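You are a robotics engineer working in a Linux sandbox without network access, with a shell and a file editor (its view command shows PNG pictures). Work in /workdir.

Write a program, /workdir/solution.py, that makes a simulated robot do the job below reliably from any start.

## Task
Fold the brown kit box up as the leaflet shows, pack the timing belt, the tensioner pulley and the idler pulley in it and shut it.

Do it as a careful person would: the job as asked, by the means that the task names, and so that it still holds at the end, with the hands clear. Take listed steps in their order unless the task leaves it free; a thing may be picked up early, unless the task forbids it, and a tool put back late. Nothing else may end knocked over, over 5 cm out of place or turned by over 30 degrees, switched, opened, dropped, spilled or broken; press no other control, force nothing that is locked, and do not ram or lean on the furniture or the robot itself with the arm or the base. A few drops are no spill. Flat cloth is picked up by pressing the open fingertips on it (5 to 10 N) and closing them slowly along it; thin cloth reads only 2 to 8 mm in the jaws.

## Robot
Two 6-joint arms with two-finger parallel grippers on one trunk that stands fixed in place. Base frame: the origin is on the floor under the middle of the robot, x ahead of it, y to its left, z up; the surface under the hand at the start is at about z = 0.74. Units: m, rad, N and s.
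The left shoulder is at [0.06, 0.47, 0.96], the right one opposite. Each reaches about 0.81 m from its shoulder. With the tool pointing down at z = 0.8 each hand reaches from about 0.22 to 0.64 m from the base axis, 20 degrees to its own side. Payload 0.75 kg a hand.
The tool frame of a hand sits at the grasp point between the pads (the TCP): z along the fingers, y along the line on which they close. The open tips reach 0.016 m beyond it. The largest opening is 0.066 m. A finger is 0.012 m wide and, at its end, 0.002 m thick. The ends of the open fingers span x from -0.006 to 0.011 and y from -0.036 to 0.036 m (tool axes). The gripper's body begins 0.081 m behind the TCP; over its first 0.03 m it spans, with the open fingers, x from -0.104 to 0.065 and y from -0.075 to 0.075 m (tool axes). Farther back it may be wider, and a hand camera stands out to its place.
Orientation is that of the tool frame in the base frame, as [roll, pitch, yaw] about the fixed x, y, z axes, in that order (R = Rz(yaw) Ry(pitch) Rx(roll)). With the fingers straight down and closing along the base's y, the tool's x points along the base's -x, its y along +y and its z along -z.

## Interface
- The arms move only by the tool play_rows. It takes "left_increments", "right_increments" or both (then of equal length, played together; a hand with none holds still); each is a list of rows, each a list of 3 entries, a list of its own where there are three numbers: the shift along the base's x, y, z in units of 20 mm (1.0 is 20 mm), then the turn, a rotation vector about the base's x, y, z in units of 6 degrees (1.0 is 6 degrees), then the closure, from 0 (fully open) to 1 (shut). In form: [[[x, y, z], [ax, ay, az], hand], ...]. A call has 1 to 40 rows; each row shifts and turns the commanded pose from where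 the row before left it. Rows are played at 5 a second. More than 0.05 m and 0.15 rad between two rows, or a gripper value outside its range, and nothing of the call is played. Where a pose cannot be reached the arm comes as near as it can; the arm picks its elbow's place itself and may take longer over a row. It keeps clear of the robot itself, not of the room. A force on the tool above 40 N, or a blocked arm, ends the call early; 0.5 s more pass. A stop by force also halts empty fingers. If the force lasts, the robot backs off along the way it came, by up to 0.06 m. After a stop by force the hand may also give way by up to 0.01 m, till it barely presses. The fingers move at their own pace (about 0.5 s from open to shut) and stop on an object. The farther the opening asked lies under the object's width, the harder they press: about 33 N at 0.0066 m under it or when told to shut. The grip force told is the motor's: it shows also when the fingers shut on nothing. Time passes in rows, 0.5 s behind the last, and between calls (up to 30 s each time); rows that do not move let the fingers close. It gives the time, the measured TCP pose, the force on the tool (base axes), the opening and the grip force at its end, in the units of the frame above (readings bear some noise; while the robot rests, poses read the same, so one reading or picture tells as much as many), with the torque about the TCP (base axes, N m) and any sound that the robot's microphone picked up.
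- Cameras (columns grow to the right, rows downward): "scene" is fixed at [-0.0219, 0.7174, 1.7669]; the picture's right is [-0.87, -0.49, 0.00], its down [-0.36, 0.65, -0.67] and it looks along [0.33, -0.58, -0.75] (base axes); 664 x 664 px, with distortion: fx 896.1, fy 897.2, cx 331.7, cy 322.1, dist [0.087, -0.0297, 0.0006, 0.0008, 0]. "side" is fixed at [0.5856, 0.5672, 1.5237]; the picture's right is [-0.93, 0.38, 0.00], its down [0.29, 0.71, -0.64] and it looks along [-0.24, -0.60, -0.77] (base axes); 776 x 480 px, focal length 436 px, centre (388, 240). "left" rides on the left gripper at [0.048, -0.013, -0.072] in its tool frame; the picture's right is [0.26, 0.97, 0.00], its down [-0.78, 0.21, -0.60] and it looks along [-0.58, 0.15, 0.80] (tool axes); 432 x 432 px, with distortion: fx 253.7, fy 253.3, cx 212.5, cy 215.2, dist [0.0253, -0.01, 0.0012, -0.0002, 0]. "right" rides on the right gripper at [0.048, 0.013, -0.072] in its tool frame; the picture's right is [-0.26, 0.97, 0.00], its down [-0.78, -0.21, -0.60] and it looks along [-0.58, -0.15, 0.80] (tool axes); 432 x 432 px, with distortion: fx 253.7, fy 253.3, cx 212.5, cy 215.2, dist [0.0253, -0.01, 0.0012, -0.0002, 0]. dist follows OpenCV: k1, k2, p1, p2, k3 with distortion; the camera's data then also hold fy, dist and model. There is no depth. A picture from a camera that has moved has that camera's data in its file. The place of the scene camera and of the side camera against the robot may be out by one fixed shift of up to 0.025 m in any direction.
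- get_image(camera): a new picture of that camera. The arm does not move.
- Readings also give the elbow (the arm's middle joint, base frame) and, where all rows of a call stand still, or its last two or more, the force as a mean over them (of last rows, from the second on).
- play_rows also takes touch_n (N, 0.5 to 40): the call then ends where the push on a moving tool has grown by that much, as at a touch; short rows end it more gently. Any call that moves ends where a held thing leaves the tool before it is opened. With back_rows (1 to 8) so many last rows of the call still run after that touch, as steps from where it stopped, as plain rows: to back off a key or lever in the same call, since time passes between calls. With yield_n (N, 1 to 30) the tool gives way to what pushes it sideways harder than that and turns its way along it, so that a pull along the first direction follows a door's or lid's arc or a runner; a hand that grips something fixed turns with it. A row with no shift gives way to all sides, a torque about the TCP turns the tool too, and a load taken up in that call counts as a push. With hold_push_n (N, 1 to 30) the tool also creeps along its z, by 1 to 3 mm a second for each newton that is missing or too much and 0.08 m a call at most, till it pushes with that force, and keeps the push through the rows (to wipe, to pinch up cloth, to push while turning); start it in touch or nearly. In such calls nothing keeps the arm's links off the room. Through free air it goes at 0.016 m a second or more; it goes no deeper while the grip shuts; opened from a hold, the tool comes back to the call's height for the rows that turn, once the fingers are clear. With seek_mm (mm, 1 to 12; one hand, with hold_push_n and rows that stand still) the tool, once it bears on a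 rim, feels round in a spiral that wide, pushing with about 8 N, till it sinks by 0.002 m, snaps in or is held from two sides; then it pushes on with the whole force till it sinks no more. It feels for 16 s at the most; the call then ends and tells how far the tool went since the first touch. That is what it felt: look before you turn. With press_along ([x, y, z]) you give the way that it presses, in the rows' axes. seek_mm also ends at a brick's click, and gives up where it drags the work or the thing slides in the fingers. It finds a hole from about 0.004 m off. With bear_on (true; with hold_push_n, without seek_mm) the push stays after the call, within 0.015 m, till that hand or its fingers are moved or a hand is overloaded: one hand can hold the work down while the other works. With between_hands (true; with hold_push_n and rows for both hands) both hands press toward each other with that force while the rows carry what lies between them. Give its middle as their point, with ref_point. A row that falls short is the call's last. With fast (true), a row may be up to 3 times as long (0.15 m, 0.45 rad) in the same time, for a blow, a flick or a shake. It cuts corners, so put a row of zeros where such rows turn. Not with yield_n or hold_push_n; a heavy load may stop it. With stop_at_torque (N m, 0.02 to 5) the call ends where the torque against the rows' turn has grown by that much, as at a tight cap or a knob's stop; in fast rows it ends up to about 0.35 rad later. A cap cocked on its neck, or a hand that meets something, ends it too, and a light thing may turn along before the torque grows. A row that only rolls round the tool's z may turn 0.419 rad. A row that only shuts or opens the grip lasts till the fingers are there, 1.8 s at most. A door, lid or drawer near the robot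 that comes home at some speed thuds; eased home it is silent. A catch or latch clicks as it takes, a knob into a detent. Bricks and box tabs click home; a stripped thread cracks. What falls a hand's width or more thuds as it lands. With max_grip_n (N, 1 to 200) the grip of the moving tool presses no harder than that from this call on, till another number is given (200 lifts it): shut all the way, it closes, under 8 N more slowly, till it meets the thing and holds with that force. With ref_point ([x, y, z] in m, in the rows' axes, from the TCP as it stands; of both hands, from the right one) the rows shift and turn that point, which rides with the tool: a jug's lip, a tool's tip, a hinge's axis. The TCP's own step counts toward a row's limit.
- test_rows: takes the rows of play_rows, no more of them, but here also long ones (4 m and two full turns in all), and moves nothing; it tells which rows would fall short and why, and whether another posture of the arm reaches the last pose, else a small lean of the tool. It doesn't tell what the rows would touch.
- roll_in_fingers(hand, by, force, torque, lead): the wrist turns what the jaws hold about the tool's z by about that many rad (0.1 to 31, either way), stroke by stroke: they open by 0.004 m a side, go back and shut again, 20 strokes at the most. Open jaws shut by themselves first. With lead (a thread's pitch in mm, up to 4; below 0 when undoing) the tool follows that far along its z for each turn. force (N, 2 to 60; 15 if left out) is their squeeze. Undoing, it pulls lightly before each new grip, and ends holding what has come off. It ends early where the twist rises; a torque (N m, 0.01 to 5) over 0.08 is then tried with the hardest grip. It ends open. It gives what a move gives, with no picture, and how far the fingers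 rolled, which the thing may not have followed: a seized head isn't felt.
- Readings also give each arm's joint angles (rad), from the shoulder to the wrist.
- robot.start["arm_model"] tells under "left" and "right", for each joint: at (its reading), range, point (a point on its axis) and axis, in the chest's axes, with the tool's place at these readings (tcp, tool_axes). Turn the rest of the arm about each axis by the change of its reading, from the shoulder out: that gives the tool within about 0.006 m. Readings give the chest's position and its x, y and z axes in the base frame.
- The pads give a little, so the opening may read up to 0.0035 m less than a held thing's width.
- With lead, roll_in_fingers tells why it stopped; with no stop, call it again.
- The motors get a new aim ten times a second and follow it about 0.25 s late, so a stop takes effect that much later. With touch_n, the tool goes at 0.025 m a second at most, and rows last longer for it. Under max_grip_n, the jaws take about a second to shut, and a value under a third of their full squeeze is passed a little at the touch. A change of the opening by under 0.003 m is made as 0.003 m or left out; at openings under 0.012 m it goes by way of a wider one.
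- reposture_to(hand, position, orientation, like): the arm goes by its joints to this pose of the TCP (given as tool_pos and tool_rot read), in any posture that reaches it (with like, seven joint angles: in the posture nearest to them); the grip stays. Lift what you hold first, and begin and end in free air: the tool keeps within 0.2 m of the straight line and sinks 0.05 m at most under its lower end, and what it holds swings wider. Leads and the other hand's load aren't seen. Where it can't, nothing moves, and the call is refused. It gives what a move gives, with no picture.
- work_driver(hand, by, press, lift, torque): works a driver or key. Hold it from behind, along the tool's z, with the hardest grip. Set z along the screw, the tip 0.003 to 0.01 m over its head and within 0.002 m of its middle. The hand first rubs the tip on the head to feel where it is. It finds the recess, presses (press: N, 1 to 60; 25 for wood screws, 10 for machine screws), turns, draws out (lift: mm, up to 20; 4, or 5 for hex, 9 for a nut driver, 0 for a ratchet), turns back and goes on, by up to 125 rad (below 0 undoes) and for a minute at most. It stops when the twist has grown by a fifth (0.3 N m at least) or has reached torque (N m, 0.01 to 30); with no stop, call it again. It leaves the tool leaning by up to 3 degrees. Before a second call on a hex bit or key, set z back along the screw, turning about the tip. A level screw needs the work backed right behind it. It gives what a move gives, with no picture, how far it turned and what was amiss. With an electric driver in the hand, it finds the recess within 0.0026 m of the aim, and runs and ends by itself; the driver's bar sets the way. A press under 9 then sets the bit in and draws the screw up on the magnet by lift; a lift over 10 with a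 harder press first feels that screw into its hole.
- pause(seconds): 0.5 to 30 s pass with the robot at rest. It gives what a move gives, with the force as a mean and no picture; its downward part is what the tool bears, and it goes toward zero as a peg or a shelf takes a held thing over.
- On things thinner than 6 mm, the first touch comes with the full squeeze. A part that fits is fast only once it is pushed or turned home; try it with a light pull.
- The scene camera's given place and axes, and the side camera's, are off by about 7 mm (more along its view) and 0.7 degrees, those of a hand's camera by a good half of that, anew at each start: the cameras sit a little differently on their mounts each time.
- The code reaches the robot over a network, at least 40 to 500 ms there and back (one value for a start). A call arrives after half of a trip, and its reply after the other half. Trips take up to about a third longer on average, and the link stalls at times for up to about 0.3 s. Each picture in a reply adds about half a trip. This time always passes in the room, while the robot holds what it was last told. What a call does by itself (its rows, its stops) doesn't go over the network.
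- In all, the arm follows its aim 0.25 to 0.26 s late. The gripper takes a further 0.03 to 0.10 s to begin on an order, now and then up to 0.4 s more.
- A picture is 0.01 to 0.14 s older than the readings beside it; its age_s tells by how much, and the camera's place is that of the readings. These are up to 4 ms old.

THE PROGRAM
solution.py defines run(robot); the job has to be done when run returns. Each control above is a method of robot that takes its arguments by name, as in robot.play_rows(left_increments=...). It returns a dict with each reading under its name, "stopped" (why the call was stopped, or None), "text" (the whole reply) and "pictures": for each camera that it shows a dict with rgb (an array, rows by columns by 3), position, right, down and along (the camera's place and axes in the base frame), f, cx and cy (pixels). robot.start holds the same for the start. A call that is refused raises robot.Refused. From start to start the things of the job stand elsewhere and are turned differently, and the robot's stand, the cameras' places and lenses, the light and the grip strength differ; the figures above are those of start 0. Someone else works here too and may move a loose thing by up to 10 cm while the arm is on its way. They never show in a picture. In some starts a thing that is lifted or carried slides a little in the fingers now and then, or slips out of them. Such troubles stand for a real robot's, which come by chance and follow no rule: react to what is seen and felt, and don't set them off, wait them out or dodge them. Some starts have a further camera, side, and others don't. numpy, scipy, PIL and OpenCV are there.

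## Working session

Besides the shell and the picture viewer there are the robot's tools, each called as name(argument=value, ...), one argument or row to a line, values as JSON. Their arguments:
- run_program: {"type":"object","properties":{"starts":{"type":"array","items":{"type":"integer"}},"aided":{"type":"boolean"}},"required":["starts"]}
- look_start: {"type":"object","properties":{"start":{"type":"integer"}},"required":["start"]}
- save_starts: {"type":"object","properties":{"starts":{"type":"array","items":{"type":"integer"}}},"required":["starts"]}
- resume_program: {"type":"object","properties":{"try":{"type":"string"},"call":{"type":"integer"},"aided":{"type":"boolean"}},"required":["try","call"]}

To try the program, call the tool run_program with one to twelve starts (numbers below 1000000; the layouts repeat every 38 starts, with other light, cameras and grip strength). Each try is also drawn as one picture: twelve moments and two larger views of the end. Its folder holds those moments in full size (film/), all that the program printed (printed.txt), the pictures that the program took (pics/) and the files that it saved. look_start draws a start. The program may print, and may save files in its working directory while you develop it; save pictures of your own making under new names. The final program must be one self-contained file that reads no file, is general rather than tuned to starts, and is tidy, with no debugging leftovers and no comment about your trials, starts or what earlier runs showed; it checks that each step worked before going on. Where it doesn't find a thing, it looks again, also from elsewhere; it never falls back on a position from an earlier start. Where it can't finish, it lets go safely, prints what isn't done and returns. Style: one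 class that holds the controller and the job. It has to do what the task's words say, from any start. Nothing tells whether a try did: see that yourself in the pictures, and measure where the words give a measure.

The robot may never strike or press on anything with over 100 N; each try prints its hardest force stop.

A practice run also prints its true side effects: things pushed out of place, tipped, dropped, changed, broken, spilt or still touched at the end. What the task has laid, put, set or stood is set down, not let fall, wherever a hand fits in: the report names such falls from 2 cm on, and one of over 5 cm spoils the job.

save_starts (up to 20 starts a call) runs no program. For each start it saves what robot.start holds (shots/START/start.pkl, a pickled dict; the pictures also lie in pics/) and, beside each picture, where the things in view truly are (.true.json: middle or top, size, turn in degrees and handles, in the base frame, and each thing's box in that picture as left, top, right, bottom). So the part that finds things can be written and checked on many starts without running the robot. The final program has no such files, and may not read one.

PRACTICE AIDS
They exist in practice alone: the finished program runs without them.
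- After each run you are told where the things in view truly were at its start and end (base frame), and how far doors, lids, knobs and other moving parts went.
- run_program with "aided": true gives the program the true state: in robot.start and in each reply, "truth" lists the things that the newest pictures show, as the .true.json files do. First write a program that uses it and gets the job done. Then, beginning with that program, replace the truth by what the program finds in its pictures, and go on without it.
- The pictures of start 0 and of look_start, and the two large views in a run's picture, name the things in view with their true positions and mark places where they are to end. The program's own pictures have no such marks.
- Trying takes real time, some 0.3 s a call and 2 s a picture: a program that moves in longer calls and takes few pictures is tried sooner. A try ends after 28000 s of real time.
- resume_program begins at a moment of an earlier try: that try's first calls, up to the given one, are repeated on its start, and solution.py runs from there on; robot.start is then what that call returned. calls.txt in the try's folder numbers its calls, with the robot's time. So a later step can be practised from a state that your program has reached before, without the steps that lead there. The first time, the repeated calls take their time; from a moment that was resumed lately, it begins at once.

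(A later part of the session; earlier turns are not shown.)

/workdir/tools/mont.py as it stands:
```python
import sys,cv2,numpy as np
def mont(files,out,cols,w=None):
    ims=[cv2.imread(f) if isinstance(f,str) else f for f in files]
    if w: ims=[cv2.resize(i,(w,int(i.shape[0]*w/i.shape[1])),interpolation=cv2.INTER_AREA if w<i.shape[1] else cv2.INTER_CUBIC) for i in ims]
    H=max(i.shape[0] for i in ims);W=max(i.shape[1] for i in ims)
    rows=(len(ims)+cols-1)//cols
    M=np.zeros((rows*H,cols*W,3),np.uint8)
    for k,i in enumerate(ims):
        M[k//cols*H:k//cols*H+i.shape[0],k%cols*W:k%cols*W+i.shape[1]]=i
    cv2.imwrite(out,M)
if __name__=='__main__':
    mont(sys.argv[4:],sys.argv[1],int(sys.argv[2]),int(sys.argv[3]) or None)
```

```bash
cd /workdir && cat src/00_head.py src/10_arm.py src/90_dev.py
```

```text
"""Folds the kit box up, packs the belt and the two pulleys in it and shuts it."""
import re
from contextlib import suppress
from typing import NamedTuple

import cv2
import numpy as np
from scipy.spatial.transform import Rotation

HANDS = ("left", "right")
BENCH = 0.74
UP = np.array([0.0, 0.0, 1.0])
MM = 0.001

# The arms: shoulder, links, and how far each joint trails its command.
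SHOULDER = {"left": np.array([0.06, 0.47, 0.96]), "right": np.array([0.06, -0.47, 0.96])}
UPPER_ARM, CRANK, FOREARM, HAND = 0.3059, 0.1974, 0.300, 0.1997
JOINT_LAG = np.array([5.4, 2.7, 2.6, 1.3, 1.3, 3.8]) * 1e-3
JOINT_STIFFNESS = np.array([250.0, 265.0, 227.0, 40.0, 40.0, 20.0])
OPENING = 0.066
TIP = np.array([0.0025, 0.0, 0.016])

# How far a fixed camera may be out (shift, turn), and a hand's (shift and turn on the tool, six joints, shoulder).
ERROR_SIZES = np.repeat([0.02, 0.015], 3), np.repeat([0.006, 0.01, 0.012, 0.03, 0.002], 3)
# The left hand's views of the blank, mirrored for the right one: place, lean of the fingers, roll.
SURVEY = (((-0.04, 0.16, 0.07), (0.0, -0.1), 0.0), ((-0.02, 0.12, 0.01), (0.0, -0.5), 1.3),
          ((-0.09, 0.14, 0.03), (-0.3, -0.3), 0.6), ((0.00, 0.13, 0.00), (0.4, -0.1), -0.9),
          ((-0.03, 0.10, 0.03), (0.1, -0.3), -1.8), ((-0.05, 0.12, 0.01), (0.2, -0.1), -3.1))
# Its views in search of a part: place and roll.
SEARCH = ((0.40, 0.40, 1.0, 0), (0.42, 0.48, 0.94, 1.4), (0.54, 0.35, 0.99, 0), (0.30, 0.38, 0.99, 0),
          (0.52, 0.52, 0.95, 0), (0.40, 0.12, 1.02, 0))

# The blank, in mm.  Box frame: u across, v from the front wall to the lid, w up.
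CARD = 3.0
HALF = [(0, -193.4), (90.8, -193.4), (93.8, -146.3), (93.8, -139.6), (99, -139.6), (99, -148.9),
        (132.6, -148.9), (143, -128), (143, -88.2), (144.7, -88.2), (144.7, 88.2), (143, 88.2),
        (143, 124.6), (132.8, 144.9), (94, 144.9), (105, 151), (118, 165), (132, 189), (132, 291.2),
        (92, 306.8), (92, 312.6), (87.5, 312.6), (75.8, 352.8), (0, 352.8)]
OUTLINE = [(u, v, 0) for u, v in HALF] + [(-u, v, 0) for u, v in HALF[::-1]]
RIM = [((0, -193.4), (32, -193.4)), ((91, -191), (93.3, -151)), ((102, -148.9), (130, -148.9)),
       ((134.5, -145), (142, -130)), ((142.9, -125), (142.9, -92)), ((144.7, -85), (144.7, 85)),
       ((142.9, 92), (142.9, 121)), ((142, 126.5), (134.5, 141.5)), ((130, 144.9), (103, 144.9)),
       ((132, 192), (132, 289)), ((130, 292), (96, 305.3)), ((86.5, 316), (76.5, 350.5)),
       ((72, 352.8), (0, 352.8))]

U, V, W = np.eye(3)
NEAR, FAR = -1, 1


def panel_table():
    """For each panel: the one it hangs on, a point of its crease, the way out from there, its corners when flat."""
    def both(*half):
        return [*half, *((-u, v) for u, v in half[::-1])]

    panels = {"base": (None, (0, -93.1), (0, 1), both((96.5, -91.6), (96.5, 91.6))),
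              "front wall": ("base", (0, -91.6), (0, -1), both((98, -139.6), (98, -91.6))),
              "wall top": ("front wall", (0, -139.6), (0, -1), both((93.8, -146.3), (93.8, -139.6))),
              "inner wall": ("wall top", (0, -146.3), (0, -1), both((90.8, -193.4), (93.8, -146.3))),
              "back wall": ("base", (0, 91.6), (0, 1), both((98, 91.6), (98, 139.6))),
              "lid": ("back wall", (0, 139.6), (0, 1), both((92, 139.6), (92, 312.6))),
              "flap": ("lid", (0, 312.6), (0, 1), both((87.5, 312.6), (75.8, 352.8)))}
    for s in (NEAR, FAR):
        for name, parent, crease, out, corners in (
                ("side", "base", (96.5, 0), (1, 0), [(96.5, -88.2), (144.7, -88.2), (144.7, 88.2), (96.5, 88.2)]),
                ("front ear", ("side", s), (121, -88.2), (0, -1),
                 [(99, -148.9), (132.6, -148.9), (143, -128), (143, -88.2), (99, -88.2)]),
                ("back ear", ("side", s), (121, 88.2), (0, 1),
                 [(99, 88.2), (143, 88.2), (143, 124.6), (132.8, 144.9), (99, 144.9)]),
                ("wing", "lid", (92, 226), (1, 0),
                 [(92, 145), (105, 151), (118, 165), (132, 189), (132, 291.2), (92, 306.8)])):
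            panels[name, s] = (parent, (s * crease[0], crease[1]), (s * out[0], out[1]),
                               [(s * u, v) for u, v in corners][::s])
    return {name: (parent, np.array([*crease, CARD / 2]), np.array([*out, 0.0]), np.array(corners))
            for name, (parent, crease, out, corners) in panels.items()}


PANELS = panel_table()
ROLLED = {"front wall": 89.5, "wall top": 81, "inner wall": 98,
          **{(name, k): 90 for name in ("side", "front ear") for k in (NEAR, FAR)}}
EDGE_WEIGHT, CHANGE_COST = 2.5, 15.0


class Part(NamedTuple):
    """A thing to pack: the hand on whose side it lies, its width and length (m), and the grip that it takes (N)."""
    hand: str
    width: float
    length: float
    grip: float


BELT, TENSIONER, IDLER = "timing belt", "tensioner pulley", "idler pulley"
PARTS = {BELT: Part("left", 0.043, 0.137, 14), TENSIONER: Part("right", 0.054, 0.054, 25),
         IDLER: Part("right", 0.048, 0.048, 25)}
PART_HEIGHT, SLEEVE, RING = 0.022, 0.090, (0.0115, 0.0208)


def unit(v):
    v = np.asarray(v, float)
    return v / np.linalg.norm(v)


def cos_sin(degrees):
    return np.cos(np.radians(degrees)), np.sin(np.radians(degrees))


def blend(keys, steps):
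    """The values on the way from the first of these keys through the others, in so many steps each."""
    keys = np.array(keys, float)
    return [a + (b - a) * k / steps for a, b in zip(keys, keys[1:]) for k in range(1, steps + 1)]


def climb(score, x, ways, steps):
    """Raises a score by steps of these sizes along these ways."""
    best = score(x)
    for step in steps:
        for way in ways:
            for sign in (1, -1):
                while (new := score(x + sign * step * way)) > best:
                    x, best = x + sign * step * way, new
    return x


def turn(rotvec):
    return cv2.Rodrigues(np.asarray(rotvec, float))[0]


def rotvec(R):
    return Rotation.from_matrix(R).as_rotvec()


def rot_z(a):
    c, s = np.cos(a), np.sin(a)
    return np.array([[c, -s, 0], [s, c, 0], [0, 0, 1.0]])


def rot_y(a):
    c, s = np.cos(a), np.sin(a)
    return np.array([[c, 0, s], [0, 1.0, 0], [-s, 0, c]])


def tool_axes(fingers, closing):
    """The tool's orientation, from the way that its fingers point and the line on which they close."""
    z = unit(fingers)
    y = unit(np.asarray(closing, float) - z * (z @ closing))
    return np.column_stack([np.cross(y, z), y, z])


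class Pose(NamedTuple):
    """Where a tool is to be, how hard it is to push there (N) and, if that is to change, its opening."""
    p: np.ndarray
    R: np.ndarray
    push: np.ndarray = np.zeros(3)
    gap: float = None

    def shifted(self, by):
        return self._replace(p=self.p + by)

    def drawn_back(self, by):
        return self.shifted(-by * self.R[:, 2])

    def turned(self, Q, centre):
        return self._replace(p=centre + Q @ (self.p - centre), R=Q @ self.R)


class Trouble(Exception):
    """A step didn't work."""


class KitBoxJob:
    """The controller and the job.  It keeps a model of the box, its pose and its folds, from which it plans each
    step, and which it fits to new pictures after each step."""

    def __init__(self, robot):
        self.robot, self.mishaps = robot, (Trouble, robot.Refused)
        self.reading = dict(robot.start)
        self.command, self.goal, self.aim, self.slack, self.trim = {}, {}, {}, {}, {}
        self.gap, self.unsure = {h: OPENING for h in HANDS}, set()
        self.fixed = [c for c in ("scene", "side") if c in robot.start["pictures"]]
        self.errors = {c: np.zeros(15 if c in HANDS else 6) for c in (*HANDS, *self.fixed)}
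        self.card_colour = {c: (0.66, 150) for c in self.errors}
        self.box = None
        self.sense, self.front, self.back = 1, "right", "left"
        self.folds = {name: 0.0 for name in PANELS}
        self.sightings, self.pins, self.locked, self.packed, self.clicks = [], {}, set(), set(), 0

    # ---------------------------------------------------------------- kinematics

    @staticmethod
    def forward(hand, q):
        upper = rot_z(q[0]) @ rot_y(q[1] + CRANK)
        fore = rot_z(q[0]) @ rot_y(q[1] + q[2])
        R = fore @ rot_z(q[3]) @ rot_y(q[4]) @ rot_z(q[5])
        return SHOULDER[hand] + upper[:, 2] * UPPER_ARM + fore[:, 2] * FOREARM + R[:, 2] * HAND, R

    @staticmethod
    def inverse(hand, p, R):
        """The joint angles for a pose; the arm points at a wrist place that it cannot reach."""
        w = p - R[:, 2] * HAND - SHOULDER[hand]
        bend = np.arccos(np.clip((w @ w - UPPER_ARM ** 2 - FOREARM ** 2) / (2 * UPPER_ARM * FOREARM), -1, 1))
        waist = np.arctan2(w[1], w[0])
        lean = (np.arctan2(np.hypot(w[0], w[1]), w[2])
                - np.arctan2(FOREARM * np.sin(bend), UPPER_ARM + FOREARM * np.cos(bend)))
        M = (rot_z(waist) @ rot_y(lean + bend)).T @ R
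        return np.array([waist, lean - CRANK, bend + CRANK, np.arctan2(M[1, 2], M[0, 2]),
                         np.arccos(np.clip(M[2, 2], -1, 1)), np.arctan2(M[2, 1], -M[2, 0])])

    def jacobian(self, hand, q):
        p = self.forward(hand, q)[0]
        return np.column_stack([(self.forward(hand, q + d)[0] - p) / 1e-5 for d in np.eye(6) * 1e-5])

    def read_pose(self, hand):
        return (np.array(self.reading[hand + "_tool_pos"]),
                Rotation.from_euler("xyz", self.reading[hand + "_tool_rot"]).as_matrix())

    def joints(self, hand):
        return self.inverse(hand, *self.read_pose(hand))

    def corrected(self, hand, q, errors=None):
        """Where the tool truly is when its joints read q."""
        e = self.errors[hand] if errors is None else errors
        p, R = self.forward(hand, q + e[6:12])
        return p + e[12:15], R

    def pose(self, hand):
        return self.corrected(hand, self.joints(hand))

    def joints_for(self, hand, p, R):
        e = self.errors[hand]
        return self.inverse(hand, p - e[12:15], R) - e[6:12]

    # -------------------------------------------------------------------- motion

    def note(self, reply):
        self.reading.update(reply)
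        self.clicks += sum(line.count("click") for line in re.findall("heard: .*", reply.get("text") or ""))
        return reply

    def reset(self, hand):
        """Brings an arm to its resting pose and posture, from where its commands are known exactly."""
        p, R = self.rest_pose(hand)
        self.note(self.robot.reposture_to(hand=hand, position=p.tolist(),
                                          like=list(self.robot.start[hand + "_joint angles"]),
                                          orientation=Rotation.from_matrix(R).as_euler("xyz").tolist()))
        self.command[hand], self.goal[hand], self.aim[hand] = (p, R), Pose(*self.pose(hand)), self.joints(hand)
        self.slack[hand], self.trim[hand] = np.zeros(6), np.zeros(3)
        self.unsure.discard(hand)

    @staticmethod
    def rest_pose(hand):
        return SHOULDER[hand] * [0, 1, 0] + [0.33, 0, 0.98], tool_axes(-UP, [0, 1, 0])

    @staticmethod
    def sag(q):
        """How far each joint gives way to the arm's weight."""
        fore = rot_y(q[1] + q[2])
        wrist = fore @ rot_z(q[3])
        lever = np.cross(UP, (wrist @ rot_y(q[4]))[:, 2])
        return 1e-3 * np.array([0, 17.3 * np.sin(q[1] + CRANK) + 9.7 * fore[0, 2] + 2.8 * lever[1], 11.3 * fore[0, 2],
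                                6.5 * lever @ fore[:, 2], 3.9 * lever @ wrist[:, 1], 0])

    def command_for(self, hand, pose):
        """What to command for a pose, against sag and friction and to push as hard as it says."""
        q = self.joints_for(hand, pose.p + self.trim[hand], pose.R)
        self.slack[hand] = np.clip(self.slack[hand] + (q - self.aim[hand]) / 0.001, -1, 1)
        self.goal[hand], self.aim[hand] = pose._replace(gap=None), q
        self.gap[hand] = self.gap[hand] if pose.gap is None else pose.gap
        lead = self.jacobian(hand, q).T @ pose.push / JOINT_STIFFNESS - self.sag(q)
        return self.forward(hand, q + lead + self.slack[hand] * (JOINT_LAG + 0.44 * np.abs(lead)))

    def rows_for(self, ways):
        """The rows for ways of poses, {hand: [Pose, ...]}, and for each row the index of the pose it leads to."""
        rows, index = {hand: [] for hand in ways}, []
        for i in range(max(map(len, ways.values()))):
            steps = {}
            for hand, way in ways.items():
                (p0, R0), (p, R) = self.command[hand], self.command_for(hand, way[min(i, len(way) - 1)])
                steps[hand], self.command[hand] = (p - p0, rotvec(R @ R0.T)), (p, R)
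            n = 1 + int(max(max(np.linalg.norm(d) / 0.045, np.linalg.norm(w) / 0.145) for d, w in steps.values()))
            index += [i] * n
            for hand, (d, w) in steps.items():
                closure = float(np.clip(1 - self.gap[hand] / OPENING, 0, 1))
                rows[hand] += [[(d / n / 0.02).tolist(), (w / n / np.radians(6)).tolist(), closure]] * n
        return rows, index

    def play(self, ways, retries=8, **options):
        """Plays ways of poses, and goes on where card has only brushed both fingers."""
        ways = {hand: [pose._replace(gap=self.gap[hand]) if pose.gap is None and i == 0 else pose
                       for i, pose in enumerate(way)] for hand, way in ways.items()}
        rows, index = self.rows_for(ways)
        for first in range(0, len(index), 40):
            reply = self.note(self.robot.play_rows(**{h + "_increments": r[first:first + 40] for h, r in rows.items()},
                                                   **options))
            if reply["stopped"] or "out of reach" in reply["text"]:
                break
        else:
            return
        row = re.search(r"row (\d+)", reply["text"])
        done = index[min(first + (int(row[1]) - 1 if row else 0), len(index) - 1)]
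        for hand in HANDS if reply["stopped"] else ways:
            self.aim[hand] = self.joints(hand)
            self.command[hand] = self.forward(hand, self.aim[hand] - self.sag(self.aim[hand]))
            self.unsure.add(hand)
        for hand in ways:
            self.goal[hand] = Pose(*self.pose(hand))
        if "left the tool" not in str(reply["stopped"]) or not retries:
            raise Trouble(reply["stopped"] or "a pose is out of reach")
        rest = {hand: way[min(done, len(way) - 1):] for hand, way in ways.items()}
        self.play({**{hand: [self.goal[hand]] for hand in HANDS}, **rest}, retries - 1, **options)

    def between(self, hand, poses, step):
        """The way from the hand's goal through these poses, cut into rows."""
        p0, R0 = self.goal[hand][:2]
        way = []
        for p, R, *rest in poses:
            w = rotvec(R @ R0.T)
            n = int(max(1, np.ceil(np.linalg.norm(p - p0) / step), np.ceil(np.linalg.norm(w) / 0.12)))
            way += [Pose(p0 + (p - p0) * k / n, turn(w * k / n) @ R0, *rest) for k in range(1, n + 1)]
            p0, R0 = p, R
        return way

    def move(self, hand, *poses, step=0.025, **options):
        self.play({hand: self.between(hand, poses, step)}, **options)

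    def move_both(self, step=0.025, **ways):
        self.play({hand: self.between(hand, way, step) for hand, way in ways.items()})

    def swing(self, hand, p, R):
        """The way to a pose by the joints, for long turns in free air."""
        start, goal = self.joints_for(hand, *self.goal[hand][:2]), self.joints_for(hand, p, R)
        n = int(np.ceil(np.abs((goal - start) / [0.05, 0.05, 0.06, 0.07, 0.07, 0.09]).max())) + 1
        return [self.corrected(hand, start + (goal - start) * k / n) for k in range(1, n + 1)]

    def learn(self, hand, gain=0.7):
        """In free air: takes the hand's miss into the moves to come."""
        p, R = self.pose(hand)
        miss = self.goal[hand].p - p
        if hand in self.unsure:
            self.command[hand] = self.command[hand][0] - miss, R @ self.goal[hand].R.T @ self.command[hand][1]
            self.unsure.remove(hand)
        else:
            self.trim[hand] = np.clip(self.trim[hand] + gain * miss, -0.005, 0.005)

    def set_grip(self, hand, gap, **options):
        self.play({hand: [self.goal[hand]._replace(gap=gap)] * 2}, **options)

    def opening(self, hand):
        return self.reading[hand + "_finger_gap"]

    def wait(self, seconds):
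        self.note(self.robot.pause(seconds=seconds))


import itertools, pickle, base64, zlib, copy, sys, traceback
np.set_printoptions(precision=1, suppress=True, linewidth=200)
SHORT = {'front wall':'fw','wall top':'wt','inner wall':'iw','back wall':'bw','lid':'lid','flap':'flap','side':'s','front ear':'fe','back ear':'be','wing':'w'}
def short(n): return SHORT[n] if isinstance(n, str) else SHORT[n[0]] + 'NF'[n[1] > 0]
AGAIN = NOSIDE = False; STATE = None; CHEAT = False; STOP = None; PROBE = ()
class Stop(Exception): pass
class Dev(KitBoxJob):
    def __init__(s, robot):
        s.truth = {}; s.piclog = []; s.count = 0; s.skip = 0; s.depth = 0; s.logf = open('log.txt', 'w'); s.stepname = ''
        super().__init__(robot if 'scene' in robot.start.get('pictures', {}) else type('R', (), {'start': dict(robot.start, pictures={'scene': 0}), 'Refused': robot.Refused}))
        s.robot = robot; s.reading = dict(robot.start); s.note(robot.start)
    def log(s, *a): print(*a, file=s.logf, flush=True)
    def note(s, r):
        if r.get('truth'):
            for t in s.truth.values(): t['stale'] = t.get('stale', 0) + 1
        for t in r.get('truth') or []: s.truth[t['name'].replace('brown kit box ', '')] = dict(t)
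        w, l, b = (s.truth.get(n) for n in ('back wall', 'lid', 'brown kit box'))
        if l and b and not l.get('stale') and (not w or w.get('stale')):
            yaw = np.radians(b['yaw']); d = (np.array(l['centre']) - b['centre']) * 1e3; a = np.radians(l['now'])
            s.truth['back wall'] = dict(now=np.degrees(np.arctan2(d[2], d[:2] @ [-np.sin(yaw), np.cos(yaw)] - 91.6) - np.arctan2(86.5 * np.sin(a), 48 + 86.5 * np.cos(a))), centre=[0, 0, 0], derived=True)
        ex = [l for l in (r.get('text') or '').split('\n') if l and not l.startswith(('t:', 'left_', 'right_', 'chest ', 'left joints allow', 'right joints allow', 'truth', 'stops so far'))]
        if ex: s.log('   >>', ' | '.join(ex)[:120])
        return super().note(r)
    def look(s, name):
        g = s.robot.get_image
        class Rb:
            def get_image(_, camera):
                r = g(camera=camera); s.note({'truth': r.get('truth')}); return r
        rb = s.robot; s.robot = Rb()
        try: return super().look(name)
        finally: s.robot = rb
    def state(s):
        return copy.deepcopy({k: {h: tuple(g) for h, g in v.items()} if k == 'goal' else v for k, v in s.__dict__.items() if k not in ('robot', 'sightings', 'piclog', 'reading', 'truth', 'logf', 'skip', 'depth', 'mishaps')})
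    def mark(s, tag):
        s.note(s.robot.pause(seconds=0.5))
        pickle.dump((s.reading['t'], s.state()), open(f'state_{tag}.pkl', 'wb'))
    def restore(s):
        s.__dict__.update(pickle.loads(zlib.decompress(base64.b64decode(STATE)))); s.sightings = []
        s.goal = {h: Pose(*g) for h, g in s.goal.items()}; s.skip, s.count = s.count, 0
    def tname(s, n):
        if isinstance(n, str): return {'flap': 'lid flap'}.get(n, n)
        return ('left ' if n[1] * s.sense < 0 else 'right ') + {'wing': 'lid wing'}.get(n[0], n[0])
    def true(s, n, age=3):
        t = s.truth.get(s.tname(n), {}); return t.get('now', np.nan) if t.get('stale', 0) <= age else np.nan
    def true_box(s):
        b = s.truth.get('brown kit box')
        if not b or s.box is None: return None
        t = np.array([*b['centre'][:2], np.radians(b['yaw'])]); t[2] = s.box[2] + (t[2] - s.box[2] + np.pi) % (2 * np.pi) - np.pi
        if not hasattr(s, 'off'): s.off = (s.box - t) * [1, 1, 0]
        return t + s.off
    def reset(s, hand):
        if s.count >= s.skip: super().reset(hand)
    def survey(s, h):
        super().survey(h); s.__dict__.pop('off', None); s.true_box(); s.log('survey', s.box * [1e3, 1e3, 57.3], getattr(s, 'off', np.zeros(3)) * 1e3)
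        for n in HANDS: s.log('  ', n, s.errors[n] * 1e3)
        pickle.dump([(b, [{k: v for k, v in p.items() if k != 'colours'} for p in P]) for b, P in s.sightings], open('survey.pkl', 'wb'))
    def achieve(s, aim, done, step, *args, **k):
        if s.depth: return super().achieve(aim, done, step, *args, **k)
        s.count += 1
        if s.count <= s.skip: return
        if STOP and s.count > STOP: raise Stop()
        s.count -= 1; s.mark(s.count + 1); s.count += 1; s.stepname = step.__name__
        if s.stepname == 'attempt': c = dict(zip(step.__code__.co_freevars, (x.cell_contents for x in step.__closure__))); s.stepname = c['step'].__name__ + str(list(c['args']))
        s.log(f"{s.count} {s.stepname} {' '.join(map(str, args))} t={s.reading['t']:.0f}")
        s.depth += 1
        if AGAIN and k.get('watch'): flip, real = itertools.cycle((False, True)), done; done = lambda: next(flip) and real()
        try: super().achieve(aim, done, step, *args, **k)
        finally: s.depth -= 1
    def place_blank(s):
        if not s.depth and s.is_at(s.bench_pose()): s.count += 1
        super().place_blank()
    def let_go(s):
        s.log('   TROUBLE', sys.exc_info()[1], [f.name + ':' + str(f.lineno) for f in traceback.extract_tb(sys.exc_info()[2])][1:4]); super().let_go()
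    def play(s, ways, retries=8, **o):
        try: super().play(ways, retries, **o)
        finally:
            f = sys._getframe(1)
            while f.f_code.co_name in ('move', 'go', 'move_both', 'set_grip', 'approach', 'grip_card', 'release_card'): f = f.f_back
            if s.box is not None and f.f_code.co_name not in ('survey', 'overlook', 'rise', 'find_part', 'play', 'park'):
                o = f'      .{f.f_code.co_name}:{f.f_lineno}'
                for h in ways: o += f" {'FB'[h == s.back]}{s.fingertip(h)} e{s.local(s.pose(h)[0]) - s.local(s.goal[h][0])} F{np.round(np.array(s.reading[h + '_contact_force']) @ s.box_axes(s.box[2])).astype(int)} g{s.opening(h) * 1e3:.1f}"
                s.log(o, s.truthline(0))
    def truthline(s, age=3):
        t = s.true_box()
        if t is None: return ''
        return f"| box {np.round(s.local([*t[:2], BENCH])[:2]).astype(int)} {np.degrees(t[2] - s.box[2]) * s.sense:.0f} " + ' '.join(f'{short(n)}{s.true(n, age):.0f}' for n in list(PANELS)[1:] if abs(s.true(n, age)) > 1.5)
    def fit_box(s, pictures, former, watch, touched):
        before = s.state(); t = s.true_box()
        s.piclog.append(dict(pictures=[{k: v for k, v in p.items() if k != 'colours'} for p in pictures], watch=watch, touched=touched, former=former, state=before, box=t, folds={n: s.true(n) for n in list(PANELS)[1:]}, step=f'{s.count} {s.stepname}'))
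        if CHEAT:
            s.log('   true', s.truthline()); s.box = t
            s.folds.update({n: s.true(n) for n in list(PANELS)[1:] if np.isfinite(s.true(n))})
        else:
            was = s.box; super().fit_box(pictures, former, watch, touched); watch = watch + touched; now, s.box = s.box, was; d = np.r_[s.local([*now[:2], BENCH])[:2], np.degrees(now[2] - was[2]) * s.sense]; s.box = now
            s.log('   seen', d.round().astype(int), ' '.join(f'{short(n)}{a:.0f}' + (f'({s.true(n):.0f})' if abs(s.true(n) - a) > 3 else '') for n, a in s.folds.items() if n in watch or abs(a - former[n]) > 3 or abs(s.true(n) - a) > 5), s.truthline().split(']')[0][6:])
    def match_part(s, name, picture, centre, span):
        score, place = super().match_part(name, picture, centre, span); t = s.truth.get(name)
        s.log(f"      match {name} {picture['name']} {score:.2f}", np.array(place) * [1e3, 1e3, 57.3], (np.array(place[:2]) - t['centre'][:2] - s.off[:2]) * 1e3 if t else '')
        return score, place
def run(robot):
    if NOSIDE: robot.start['pictures'].pop('side', None)
    s = Dev(robot)
    if STATE: s.restore()
    try: experiment(s) if 'experiment' in globals() else s.work()
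    except Stop: s.look('scene'); s.count -= 1; s.mark('stop')
    finally: pickle.dump(s.piclog, open('pics.pkl', 'wb'))
    print('steps', s.count)
```

```bash
cd /workdir/runs/098_start1020; awk '$1>=403 && $1<=428' calls.txt | tr '\n' ';'; cd pics; python3 /workdir/tools/mont.py /workdir/v/a.png 4 380 453_left.png 455_left.png 457_left.png 474_left.png 475_scene.png 479_left.png 482_left.png 501_left.png
```

```text
403 957.1 s get_image;404 957.4 s get_image;405 957.6 s get_image;406 962.7 s play_rows;407 966.8 s play_rows;408 966.9 s get_image;409 970.1 s play_rows;410 970.3 s get_image;411 972.1 s play_rows;412 972.3 s get_image;413 973.9 s play_rows;414 976.2 s play_rows;415 977.9 s pause;416 978.8 s play_rows;417 981.4 s play_rows;418 982.7 s play_rows;419 984.0 s play_rows;420 985.9 s play_rows;421 987.2 s play_rows;422 989.1 s play_rows;423 990.2 s play_rows;424 991.6 s reposture_to;425 992.8 s reposture_to;426 993.9 s play_rows;427 997.8 s play_rows;428 998.0 s get_image;
```

View /workdir/v/a.png

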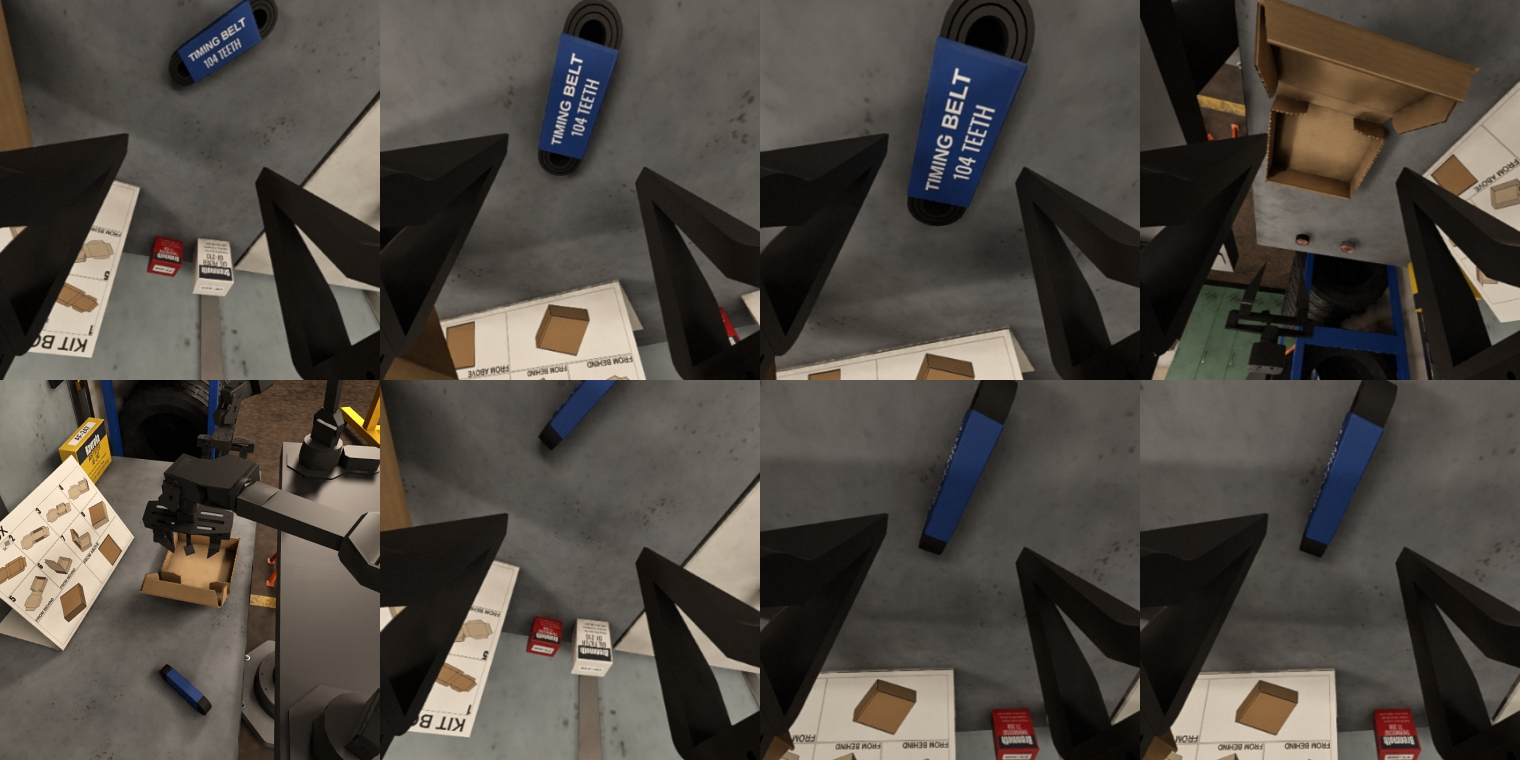

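```bash
cd /workdir && cat src/30_touch.py; grep -l "let fall\|dropped" runs/*/printed.txt 2>/dev/null | head; grep -h "isn't in the jaws\|left the tool" runs/*/printed.txt | sort | uniq -c
```

```text
    # ------------------------------------------------------- hands in the box frame

    def stance(self, camera, lean_u=0.0, lean_v=0.0):
        """Tool axes: upright with the hand's camera toward that direction, then leant (degrees) so that the
        fingers point that far toward +u and +v."""
        fingers = unit([np.tan(np.radians(lean_u)), np.tan(np.radians(lean_v)), -1])
        axis = np.cross(-W, fingers)
        return self.axes(turn(axis / np.sinc(np.arccos(-fingers[2]) / np.pi)) @ unit(camera), fingers)

    def axes(self, camera, fingers):
        x, z = self.heading(camera), self.heading(fingers)
        return np.column_stack([x, np.cross(z, x), z])

    @staticmethod
    def lean_for(hand, place):
        """How far a tool has to lean away from its shoulder to reach a place in the base frame."""
        distance = np.linalg.norm((place - SHOULDER[hand])[:2])
        return np.degrees(np.arcsin(np.clip((distance - 0.555) / (HAND + TIP[2]), 0, 0.75)))

    def reaching(self, hand, place, least):
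        """Tool axes leant away from the shoulder, by at least so many degrees, and enough to reach the place."""
        way = unit((place - SHOULDER[hand]) * [1, 1, 0])
        c, s = cos_sin(max(least, self.lean_for(hand, place)))
        return tool_axes(s * way - c * UP, np.cross(UP, way))

    def at(self, point, R, finger=None, push=(0, 0, 0), gap=None):
        """The pose that puts a fingertip on a point (mm): the one on that side, or the middle between both."""
        side = 0 if finger is None else np.sign(R[:, 1] @ self.heading(finger))
        tip = TIP + [0, side * (OPENING if gap is None else gap) / 2, 0]
        return Pose(self.world(point) - R @ tip, R, self.heading(push), gap)

    def fingertip(self, hand, finger=None):
        p, R = self.pose(hand)
        side = 0 if finger is None else np.sign(R[:, 1] @ self.heading(finger))
        return self.local(p + R @ (TIP + [0, side * self.opening(hand) / 2, 0]))

    def on(self, panel, point, folds=None):
        """Where a point of a panel, given as on the flat blank, is."""
        R, t = self.placements(folds)[panel]
        return R @ np.asarray(point, float) + t

    def go(self, hand, *poses):
        """By the joints to the first pose, and straight on through the others."""
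        self.move(hand, *self.swing(hand, *poses[0][:2]), *poses[1:], step=0.035)

    def approach(self, hand, gap, *poses):
        """Goes through free air with this opening, to a pose just short of the work."""
        if hand in self.pins:
            self.rise(hand)
        self.gap[hand] = gap
        self.go(hand, *poses)
        self.learn(hand)

    def rise(self, hand, height=85):
        """Goes up till the fingertips are at least so high (mm), as straight as the arm's reach allows."""
        p, R = self.goal[hand][:2]
        self.pins.pop(hand, None)
        way = BENCH + height * MM - (p + R @ TIP)[2]
        if way > 0.005:
            self.move(hand, self.within_reach(hand, Pose(p + UP * way, R)))

    @staticmethod
    def within_reach(hand, pose):
        """A pose in free air, brought as much nearer to the shoulder as the arm needs."""
        wrist = pose.p - pose.R[:, 2] * HAND - SHOULDER[hand]
        beyond = max(np.linalg.norm(wrist[:2]) - np.sqrt(0.585 ** 2 - wrist[2] ** 2), 0)
        return pose.shifted(-beyond * unit(wrist * [1, 1, 0]))

    def park(self, hand):
        self.rise(hand, self.safe_height(hand))
        self.go(hand, Pose(*self.rest_pose(hand)))

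    def safe_height(self, hand):
        return 255 if hand == self.back and self.folds["back wall"] > 10 else 95

    def pin(self, hand, point, force, lean):
        """Holds the card down on the bench with the shut fingertips, unless it does so already."""
        if self.pins.get(hand) == point:
            return
        R, spot = self.stance((-1, -0.3 * np.sign(lean[1]), 0), *lean), np.array([*point, 0.0])
        self.approach(hand, 0, self.at(spot + 90 * W, R), self.at(spot + 14 * W, R))
        self.move(hand, self.at(spot + 6 * W, R), *[self.at(spot + 5 * W, R, push=-f * W) for f in (8, force)])
        self.pins[hand] = point

    def grip_card(self, hand, pose):
        """Shuts the jaws gently on a panel, and feels whether it is there."""
        self.move(hand, *[pose._replace(gap=gap) for gap in (0.05, 0.035, 0.02, 0.01, 0, 0, 0)])
        if self.opening(hand) < 0.0008:
            raise Trouble("the jaws missed the card")

    def release_card(self, hand, pose, back):
        self.move(hand, pose._replace(gap=0.01), pose._replace(gap=0.02), pose.drawn_back(back))

    def overlook(self, again=False):
        """Pictures of the box from the front and from the back, by the hands that are free.  In looking again
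        both hands take part, from farther out."""
        ways, u = {}, 50 if again else -20
        for hand, m in ((self.front, -1), (self.back, 1)):
            if again or hand not in self.pins:
                self.rise(hand, self.safe_height(hand))
                spot = (u, 235, 280) if self.safe_height(hand) > 200 else (u, 150 * m, 200)
                self.gap[hand] = OPENING
                view = self.within_reach(hand, self.at(spot, self.stance(m * V, 0, -15 * m)))
                ways[hand] = self.swing(hand, view.p, view.R)
        self.move_both(0.04, **ways)
        for hand in ways:
            self.learn(hand)
        return [self.look(name) for name in (*ways, *self.fixed)]

    def let_go(self):
        """Eases both hands off whatever they touch or hold, and takes them to their resting poses."""
        for hand in self.goal:
            self.goal[hand] = Pose(*self.pose(hand))
        hands = [hand for hand in (self.back, self.front) if hand in self.goal]
        for hand in hands:
            pose = self.goal[hand]
            with suppress(*self.mishaps):
                self.play({hand: [pose._replace(gap=min(self.opening(hand) + 0.016, OPENING))] * 3}, max_grip_n=200)
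                self.move(hand, pose.drawn_back(0.012),
                          self.within_reach(hand, pose.drawn_back(0.05))._replace(gap=OPENING), step=0.012)
        for hand in hands:
            with suppress(*self.mishaps):
                self.rise(hand, self.safe_height(hand) + 50)
            with suppress(*self.mishaps):
                self.reset(hand)
      1    >> stopped in row 2 (left hand): the held thing left the tool; the commanded pose is now the measured one
      1    >> stopped in row 2 (right hand): the held thing left the tool; the commanded pose is now the measured one
      2    >> stopped in row 3 (right hand): the held thing left the tool; the commanded pose is now the measured one
      1    >> stopped in row 4 (left hand): the held thing left the tool; the commanded pose is now the measured one
      1    >> stopped in row 6 (left hand): the held thing left the tool; the commanded pose is now the measured one
      3    >> stopped in row 6 (right hand): the held thing left the tool; the commanded pose is now the measured one
      1    >> stopped in row 7 (left hand): the held thing left the tool; the commanded pose is now the measured one
      4 Trouble on the way to clear the bench: the idler pulley isn't in the jaws.
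      1 Trouble on the way to clear the bench: the timing belt isn't in the jaws.
      1 Trouble on the way to fold the far wing: stopped in row 3 (left hand): the held thing left the tool; the commanded pose is now the measured one.
      1 Trouble on the way to fold the near wing: stopped in row 7 (left hand): the held thing left the tool; the commanded pose is now the measured one.
      5 Trouble on the way to pack the tensioner pulley: the tensioner pulley isn't in the jaws.
      6 Trouble on the way to pack the timing belt: the timing belt isn't in the jaws.
```

```bash
cd /workdir && for f in $(grep -l "isn't in the jaws" runs/*/printed.txt); do d=$(dirname $f); echo "== $d: $(grep -c "isn't in the jaws" $f) $(grep "isn't in the jaws" $f | head -2 | cut -c22-60 | tr '\n' '|')"; if [ -f $d/log.txt ]; then grep -B2 -A1 "left the tool" $d/log.txt | grep -A3 -B0 "transfer\|set_down\|take:" | cut -c1-150 | head -8; fi; done 2>/dev/null | head -90
```

```text
== runs/065_start119: 3  pack the timing belt: the timing belt | pack the timing belt: the timing belt |
      .take:1254 B[ -4.8 451.    3.2] e[-2.   0.4 -1.8] F[1 0 3] g40.8 | box [-1 -1] -1 bw38 lid7 flap65 beN86 wN95 beF90 wF88
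      .transfer:1271 B[ -4.8 451.2  21.5] e[-1.9  0.7 -3.5] F[-1  0 -4] g41.9 | box [-1 -1] -1 bw38 lid7 flap65 beN86 wN95 beF90 wF88
   >> stopped in row 1 (left hand): the held thing left the tool; the commanded pose is now the measured one
   TROUBLE the timing belt isn't in the jaws ['pack:1352', 'transfer:1274', 'set_down:1280']
--
      .take:1254 B[ -7.3 454.4   3.2] e[-1.4  1.9 -1.8] F[2 0 4] g40.8 | box [-1  0] -1 bw38 lid7 flap65 beN86 wN95 beF90 wF88
      .transfer:1271 B[ -8.1 454.4  21.8] e[-2.1  1.9 -3.2] F[ 0  1 -4] g40.8 | box [-1  0] -1 bw38 lid7 flap65 beN86 wN95 beF90 wF88
   >> stopped in row 5 (left hand): the held thing left the tool; the commanded pose is now the measured one
== runs/066_start119: 1  pack the tensioner pulley: the tension|
      .take:1266 F[ -49.2 -415.3    4.1] e[-0.1 -1.  -0.9] F[2 1 6] g53.3 | box [0 0] -1 fw90 wt82 iw97 bw38 lid7 flap64 sN90 feN90 beN86 wN96 wF91
      .transfer:1283 F[ -51.8 -416.1   22.6] e[-2.6 -1.8 -2.4] F[ 1  0 -5] g53.3 | box [0 0] -1 fw90 wt82 iw97 bw38 lid7 flap64 sN90 feN90 beN86 wN96 
   >> stopped in row 6 (right hand): the held thing left the tool; the commanded pose is now the measured one
      .set_down:1295 F[-41.5 -39.6  58.7] e[-3.3 -7.4 -6.3] F[-4 -6  2] g0.0 | box [0 0] -1 fw90 wt82 iw97 bw38 lid7 sN90 feN90 beN86 wN96 sF89 beF89
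== runs/067_start377: 1  pack the timing belt: the timing belt |
      .take:1266 F[ 176.2 -499.8    2.6] e[-1.8  0.8 -2.4] F[3 0 4] g40.7 | box [-1 -1] -0 bw37 lid8 flap64 wN92 wF91
      .transfer:1283 F[ 176.9 -500.1   22.8] e[-1.1  0.5 -2.2] F[-1  0 -4] g41.4 | box [-1 -1] -0 bw37 lid8 flap64 wN92 wF91
   >> stopped in row 1 (left hand): the held thing left the tool; the commanded pose is now the measured one
   TROUBLE the timing belt isn't in the jaws ['pack:1364', 'transfer:1286', 'set_down:1292']
== runs/068_start552: 1  pack the tensioner pulley: the tension|
      .take:1292 F[ 179.6 -418.8    4. ] e[-0.2 -0.9 -1. ] F[0 0 4] g53.0 | box [0 1] -1 fw89 wt82 iw97 bw38 lid7 flap64 beN86 wN92 sF89 wF89
      .transfer:1309 F[ 177.8 -420.7   18.2] e[-1.8 -2.8 -6.8] F[ 1  0 -4] g53.0 | box [0 1] -1 fw89 wt82 iw97 bw38 lid7 flap64 beN86 wN92 sF89 wF89
   >> stopped in row 3 (right hand): the held thing left the tool; the commanded pose is now the measured one
   TROUBLE the tensioner pulley isn't in the jaws ['pack:1409', 'put_in:1389', 'transfer:1312']
== runs/068_start555: 1  clear the bench: the idler pulley isn'|
      .take:1292 F[ 161. -219.    7.] e[ 2.4 -1.   2. ] F[-4  0  5] g46.7 | box [-1 -1] -0 
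      .transfer:1309 F[ 159.2 -220.4   21.7] e[ 0.8 -2.2 -3.3] F[10  3 -4] g46.7 | box [-1 -1] -0 
   >> stopped in row 7 (right hand): the held thing left the tool; the commanded pose is now the measured one
      .set_down:1321 F[ -63.6 -327.4   35.6] e[-1.1 -0.9 -4.4] F[ 5  1 -2] g0.0 | box [-1 -1] -0 
--
      .roll_front:1013 F[   1.3 -120.5   74.5] e[ 1.2 -0.1  1.9] F[-4 -4  3] g46.2 | box [ 0 -1] -1 fw81 wt7 iw6 sN88 feN89 beN86 sF75 feF87 beF89
      .roll_front:1014 F[  2.2 -75.6  22.4] e[ 2.2 -2.9  1.5] F[-3 -3  5] g44.0 | box [ 0 -1] -1 fw90 wt98 iw21 sN90 feN90 beN86 sF91 feF93 beF89
== runs/075_start555: 1  clear the bench: the timing belt isn't|
== runs/075_start564: 1  pack the timing belt: the timing belt |
      .take:1306 B[  2.7 398.1   3.5] e[-2.3 -0.3 -1.5] F[1 0 1] g41.0 | box [0 0] -1 wt80 bw38 lid7 flap64 sN90 beN88 wN95 sF89 beF91 wF94
      .transfer:1323 B[  3.4 398.2  22.3] e[-1.6 -0.2 -2.7] F[ 0 -1 -4] g40.8 | box [0 0] -1 wt80 bw38 lid7 flap64 sN90 beN88 wN95 sF89 beF91 wF94
   >> stopped in row 4 (left hand): the held thing left the tool; the commanded pose is now the measured one
   TROUBLE the timing belt isn't in the jaws ['pack:1425', 'put_in:1405', 'transfer:1326']
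== runs/075_start608: 1  pack the tensioner pulley: the tension|
      .take:1306 B[-13.  418.3   4.9] e[ 0.1  0.  -0.1] F[1 1 6] g52.8 | box [-1 -2] -0 wt81 bw38 lid7 flap64 beN86 wN94 beF90 wF92
      .transfer:1323 B[-14.2 419.4  21.4] e[-1.   1.1 -3.6] F[ 2  0 -6] g52.8 | box [-1 -2] -0 wt81 bw38 lid7 flap64 beN86 wN94 beF90 wF92
   >> stopped in row 4 (right hand): the held thing left the tool; the commanded pose is now the measured one
      .set_down:1335 B[-18.  469.7  37.9] e[-0.6  1.5 -2.1] F[ 4  0 -3] g0.0 | box [-1 -2] -0 wt81 bw38 lid7 flap64 feN90 beN86 wN94 wF92
== runs/082_start693: 1  clear the bench: the idler pulley isn'|
      .take:1341 F[ 115.  -279.2    6.4] e[1.4 1.1 1.4] F[-7 -1  1] g46.7 | box [0 0] 0 
      .transfer:1358 F[ 112.  -279.3   19.4] e[-1.5  1.1 -5.6] F[10 -1 -4] g47.5 | box [0 0] 0 
   >> stopped in row 1 (right hand): the held thing left the tool; the commanded pose is now the measured one
   TROUBLE the idler pulley isn't in the jaws ['clear_bench:1431', 'set_aside:1423', 'transfer:1361']
--
      .roll_front:1043 F[   1.7 -120.9   75.3] e[ 1.7 -0.5  2.7] F[-5 -4  3] g47.0 | box [0 0] -0 fw80 wt7 iw6 sN87 feN88 beN88 sF76 feF86 beF90
      .roll_front:1044 F[  1.9 -72.9  24.8] e[ 1.9 -0.1  3.9] F[-3 -4  6] g42.8 | box [0 0] -0 fw90 wt98 iw20 sN90 feN91 beN88 sF91 feF93 beF90
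== runs/083_start1005: 1  pack the tensioner pulley: the tension|
== runs/098_start1012: 2  clear the bench: the idler pulley isn'| pack the tensioner pulley: the tension|
== runs/098_start1017: 1  clear the bench: the idler pulley isn'|
== runs/098_start1020: 1  pack the timing belt: the timing belt |
```

```bash
cd /workdir && sed -n 1,218p src/20_cam.py | grep -n "def " ; sed -n '/def look(/,/def colours/p' src/20_cam.py; sed -n '/def colours/,/^    def /p' src/20_cam.py;  cat runs/098_start1020/pics/482_left.json 2>/dev/null | head -40; ls runs/098_start1020/pics | sed -n 1,12p; ls tools
```

```text
4:    def look(self, name):
18:    def viewpoint(self, picture, errors=None):
27:    def project(self, picture, points, view=None):
34:    def sample(image, pixels, outside=np.nan):
40:    def colours(picture):
47:    def box_axes(self, yaw):
51:    def world(self, points, box=None):
56:    def local(self, points):
59:    def heading(self, direction):
62:    def rotation(self, axis, degrees):
66:    def placements(self, folds=None):
78:    def card_evidence(self, picture):
90:    def find_blank(self, pictures):
98:        def match(yaw):
112:    def rim_points():
122:    def trace_rim(self, picture, box, view, radius):
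145:    def survey(self, height):
168:    def calibrate(self):
181:        def cover(x):
212:    def learn_colour(self, pictures):
    def look(self, name):
        """A new picture, freed of distortion; a hand's camera comes with the arm's joints and its place on the tool."""
        shot = self.robot.get_image(camera=name)["pictures"][name]
        lens = np.array([[shot["f"], 0, shot["cx"]], [0, shot.get("fy", shot["f"]), shot["cy"]], [0, 0, 1]])
        distortion = np.zeros(5) if shot.get("dist") is None else np.array(shot["dist"], float)
        picture = dict(name=name, lens=lens, rgb=cv2.undistort(np.ascontiguousarray(shot["rgb"]), lens, distortion),
                       position=np.array(shot["position"]),
                       axes=np.column_stack([shot["right"], shot["down"], shot["along"]]))
        if name in HANDS:
            p, R = self.read_pose(name)
            picture.update(joints=self.joints(name), position=R.T @ (picture["position"] - p),
                           axes=R.T @ picture["axes"])
        return picture

    def viewpoint(self, picture, errors=None):
        name = picture["name"]
        e = self.errors[name] if errors is None else errors
        position, axes = picture["position"] + e[:3], turn(e[3:6]) @ picture["axes"]
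        if name in HANDS:
            p, R = self.corrected(name, picture["joints"], e)
            return p + R @ position, R @ axes
        return position, axes

    def project(self, picture, points, view=None):
        """Pixels of points in the base frame; those behind the camera land far outside the picture."""
        position, axes = view or self.viewpoint(picture)
        seen = (points - position) @ axes @ picture["lens"].T
        return seen[..., :2] / np.maximum(seen[..., 2:], 0.005) + 1e4 * (seen[..., 2:] < 0)

    @staticmethod
    def sample(image, pixels, outside=np.nan):
        pixels = pixels.astype(np.float32)
        return cv2.remap(image, pixels[..., 0], pixels[..., 1], cv2.INTER_LINEAR,
                         borderMode=cv2.BORDER_CONSTANT, borderValue=(outside,) * 4)

    @staticmethod
    def colours(picture):
    def colours(picture):
        """Per pixel: the brightness, and how brown it is, each blurred a little."""
        if "colours" not in picture:
            rgb = cv2.GaussianBlur(picture["rgb"].astype(np.float32), (0, 0), 0.7)
            picture["colours"] = rgb.max(2), rgb[..., 0] - 1.25 * rgb[..., 2], rgb
        return picture["colours"]

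    def box_axes(self, yaw):
{"position": [0.3236, 0.3952, 0.9414], "right": [0.1467, 0.9882, -0.0424], "down": [0.7993, -0.0932, 0.5937], "along": [0.5829, -0.121, -0.8036], "f": 253.7, "cx": 212.5, "cy": 215.2, "fy": 253.3, "dist": [0.0253, -0.01, 0.0012, -0.0002, 0], "model": "radial", "age_s": 0.032}000_left.json
000_left.png
000_right.json
000_right.png
000_scene.json
000_scene.png
000_side.json
000_side.png
006_scene.json
006_scene.png
007_side.json
007_side.png
armfit.py
common.py
dry.py
dryleaf.py
dryq.py
ds.py
flatfit.py
fric.py
leaf.pkl
leaf.py
lf.sh
lg.sh
mont.py
odd.sh
rebuild.py
scan.py
sh.sh
st.sh
sub.py
summ.py
t1.py
t10.py
t11.py
t2.py
t3.py
t4.py
t5.py
t6.py
t7.py
t8.py
t9.py
tc.py
top.py
tt.py
```

```bash
cd /workdir && PYTHONPATH=tools python3 - <<'EOF'
from sub import sub
import inspect; print(inspect.getsource(sub))
EOF
ls runs/098_start1020/pics | grep -c png; cat runs/098_start1020/pics/480_scene.json; echo; sed -n '/def fit_box/,$p' src/25_track.py | head -60
```

```text
def sub(f,a,b,n=1):
    f='/workdir/src/'+f if '/' not in f else f
    s=open(f).read(); assert s.count(a)>=1,(f,a); open(f,'w').write(s.replace(a,b) if n==0 else s.replace(a,b,n))

203
{"position": [0.3048, 0.724, 1.5214], "right": [-0.9859, -0.1673, 0.0], "down": [-0.1223, 0.7207, -0.6823], "along": [0.1142, -0.6727, -0.731], "f": 616.0, "cx": 331.7, "cy": 322.1, "fy": 616.8, "dist": [0.087, -0.0297, 0.0006, 0.0008, 0], "model": "radial", "age_s": 0.038}
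    def fit_box(self, pictures, former, watch, touched):
        """Finds the box's pose and folds in the pictures.  A fold lies near what is expected or what it was; one
        that the step has touched may be farther off, and a watched one at any angle."""
        agreement, names = self.agreement_with(pictures), list(PANELS)[1:]
        units = np.r_[MM, MM, 0.007, np.ones(len(names))]
        expected, unchanged = (np.r_[self.box, [folds[name] for name in names]] / units
                               for folds in (self.folds, former))
        doubt, limit = np.array([(np.inf, np.inf)] * 3 + [(12, 180) if name in watch else (12, 45) if name in touched
                                                         else (3, 12) for name in names]).T
        lowest = np.r_[[-np.inf] * 3, [-75 if "ear" in name[0] else -3 for name in names]]
        axes = dict(zip(["x", "y", "yaw", *names], np.eye(len(units))))
        shifts = [axes["x"], axes["y"], axes["yaw"],
                  axes["yaw"] + 0.7 * (np.cos(self.box[2]) * axes["x"] + np.sin(self.box[2]) * axes["y"])]
        loose = [name for name in names
                 if (name in watch + touched or abs(self.folds[name]) > 2) and name not in self.locked]
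        turns = [axes[name] for name in loose]
        turns += [axes[name] - 0.75 * axes[PANELS[name][0]] for name in loose if PANELS[name][0] in loose]

        def score(x):
            change = np.minimum(np.abs(x - expected), np.abs(x - unchanged))
            if np.any(change > limit) or np.any(x < lowest):
                return -np.inf
            return (agreement(x[:3] * units[:3], dict(zip(names, x[3:])))
                    - CHANGE_COST * np.log1p((change / doubt) ** 2).sum())

        def refined(x):
            for _ in range(2):
                for name in watch + touched:
                    x = max([x] + [x + axes[name] * (angle - x @ axes[name]) for angle in range(-72, 125, 3)],
                            key=score)
                x = climb(score, x, shifts + turns, (8, 4, 2, 1))
            return x

        x = refined(max((climb(score, x, shifts, (30, 15, 15, 8, 4, 2)) for x in (expected, unchanged)), key=score))
        if np.hypot(*(x - expected)[:2]) > 15:
            # A shift along the box can pass for a fold of its lid, and the other way round.
            along = np.r_[rot_z(x[2] * units[2])[:2, 1], np.zeros(len(x) - 2)]
            start = np.r_[x[:3], expected[3:]] - along * (along @ (x - expected))
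            x = max([x] + [refined(start + shift * along) for shift in range(-105, 106, 30)], key=score)
        x = climb(score, x, shifts + turns, (1, 0.5, 0.5))
        self.box = x[:3] * units[:3]
        self.folds.update(zip(names, x[3:]))
```

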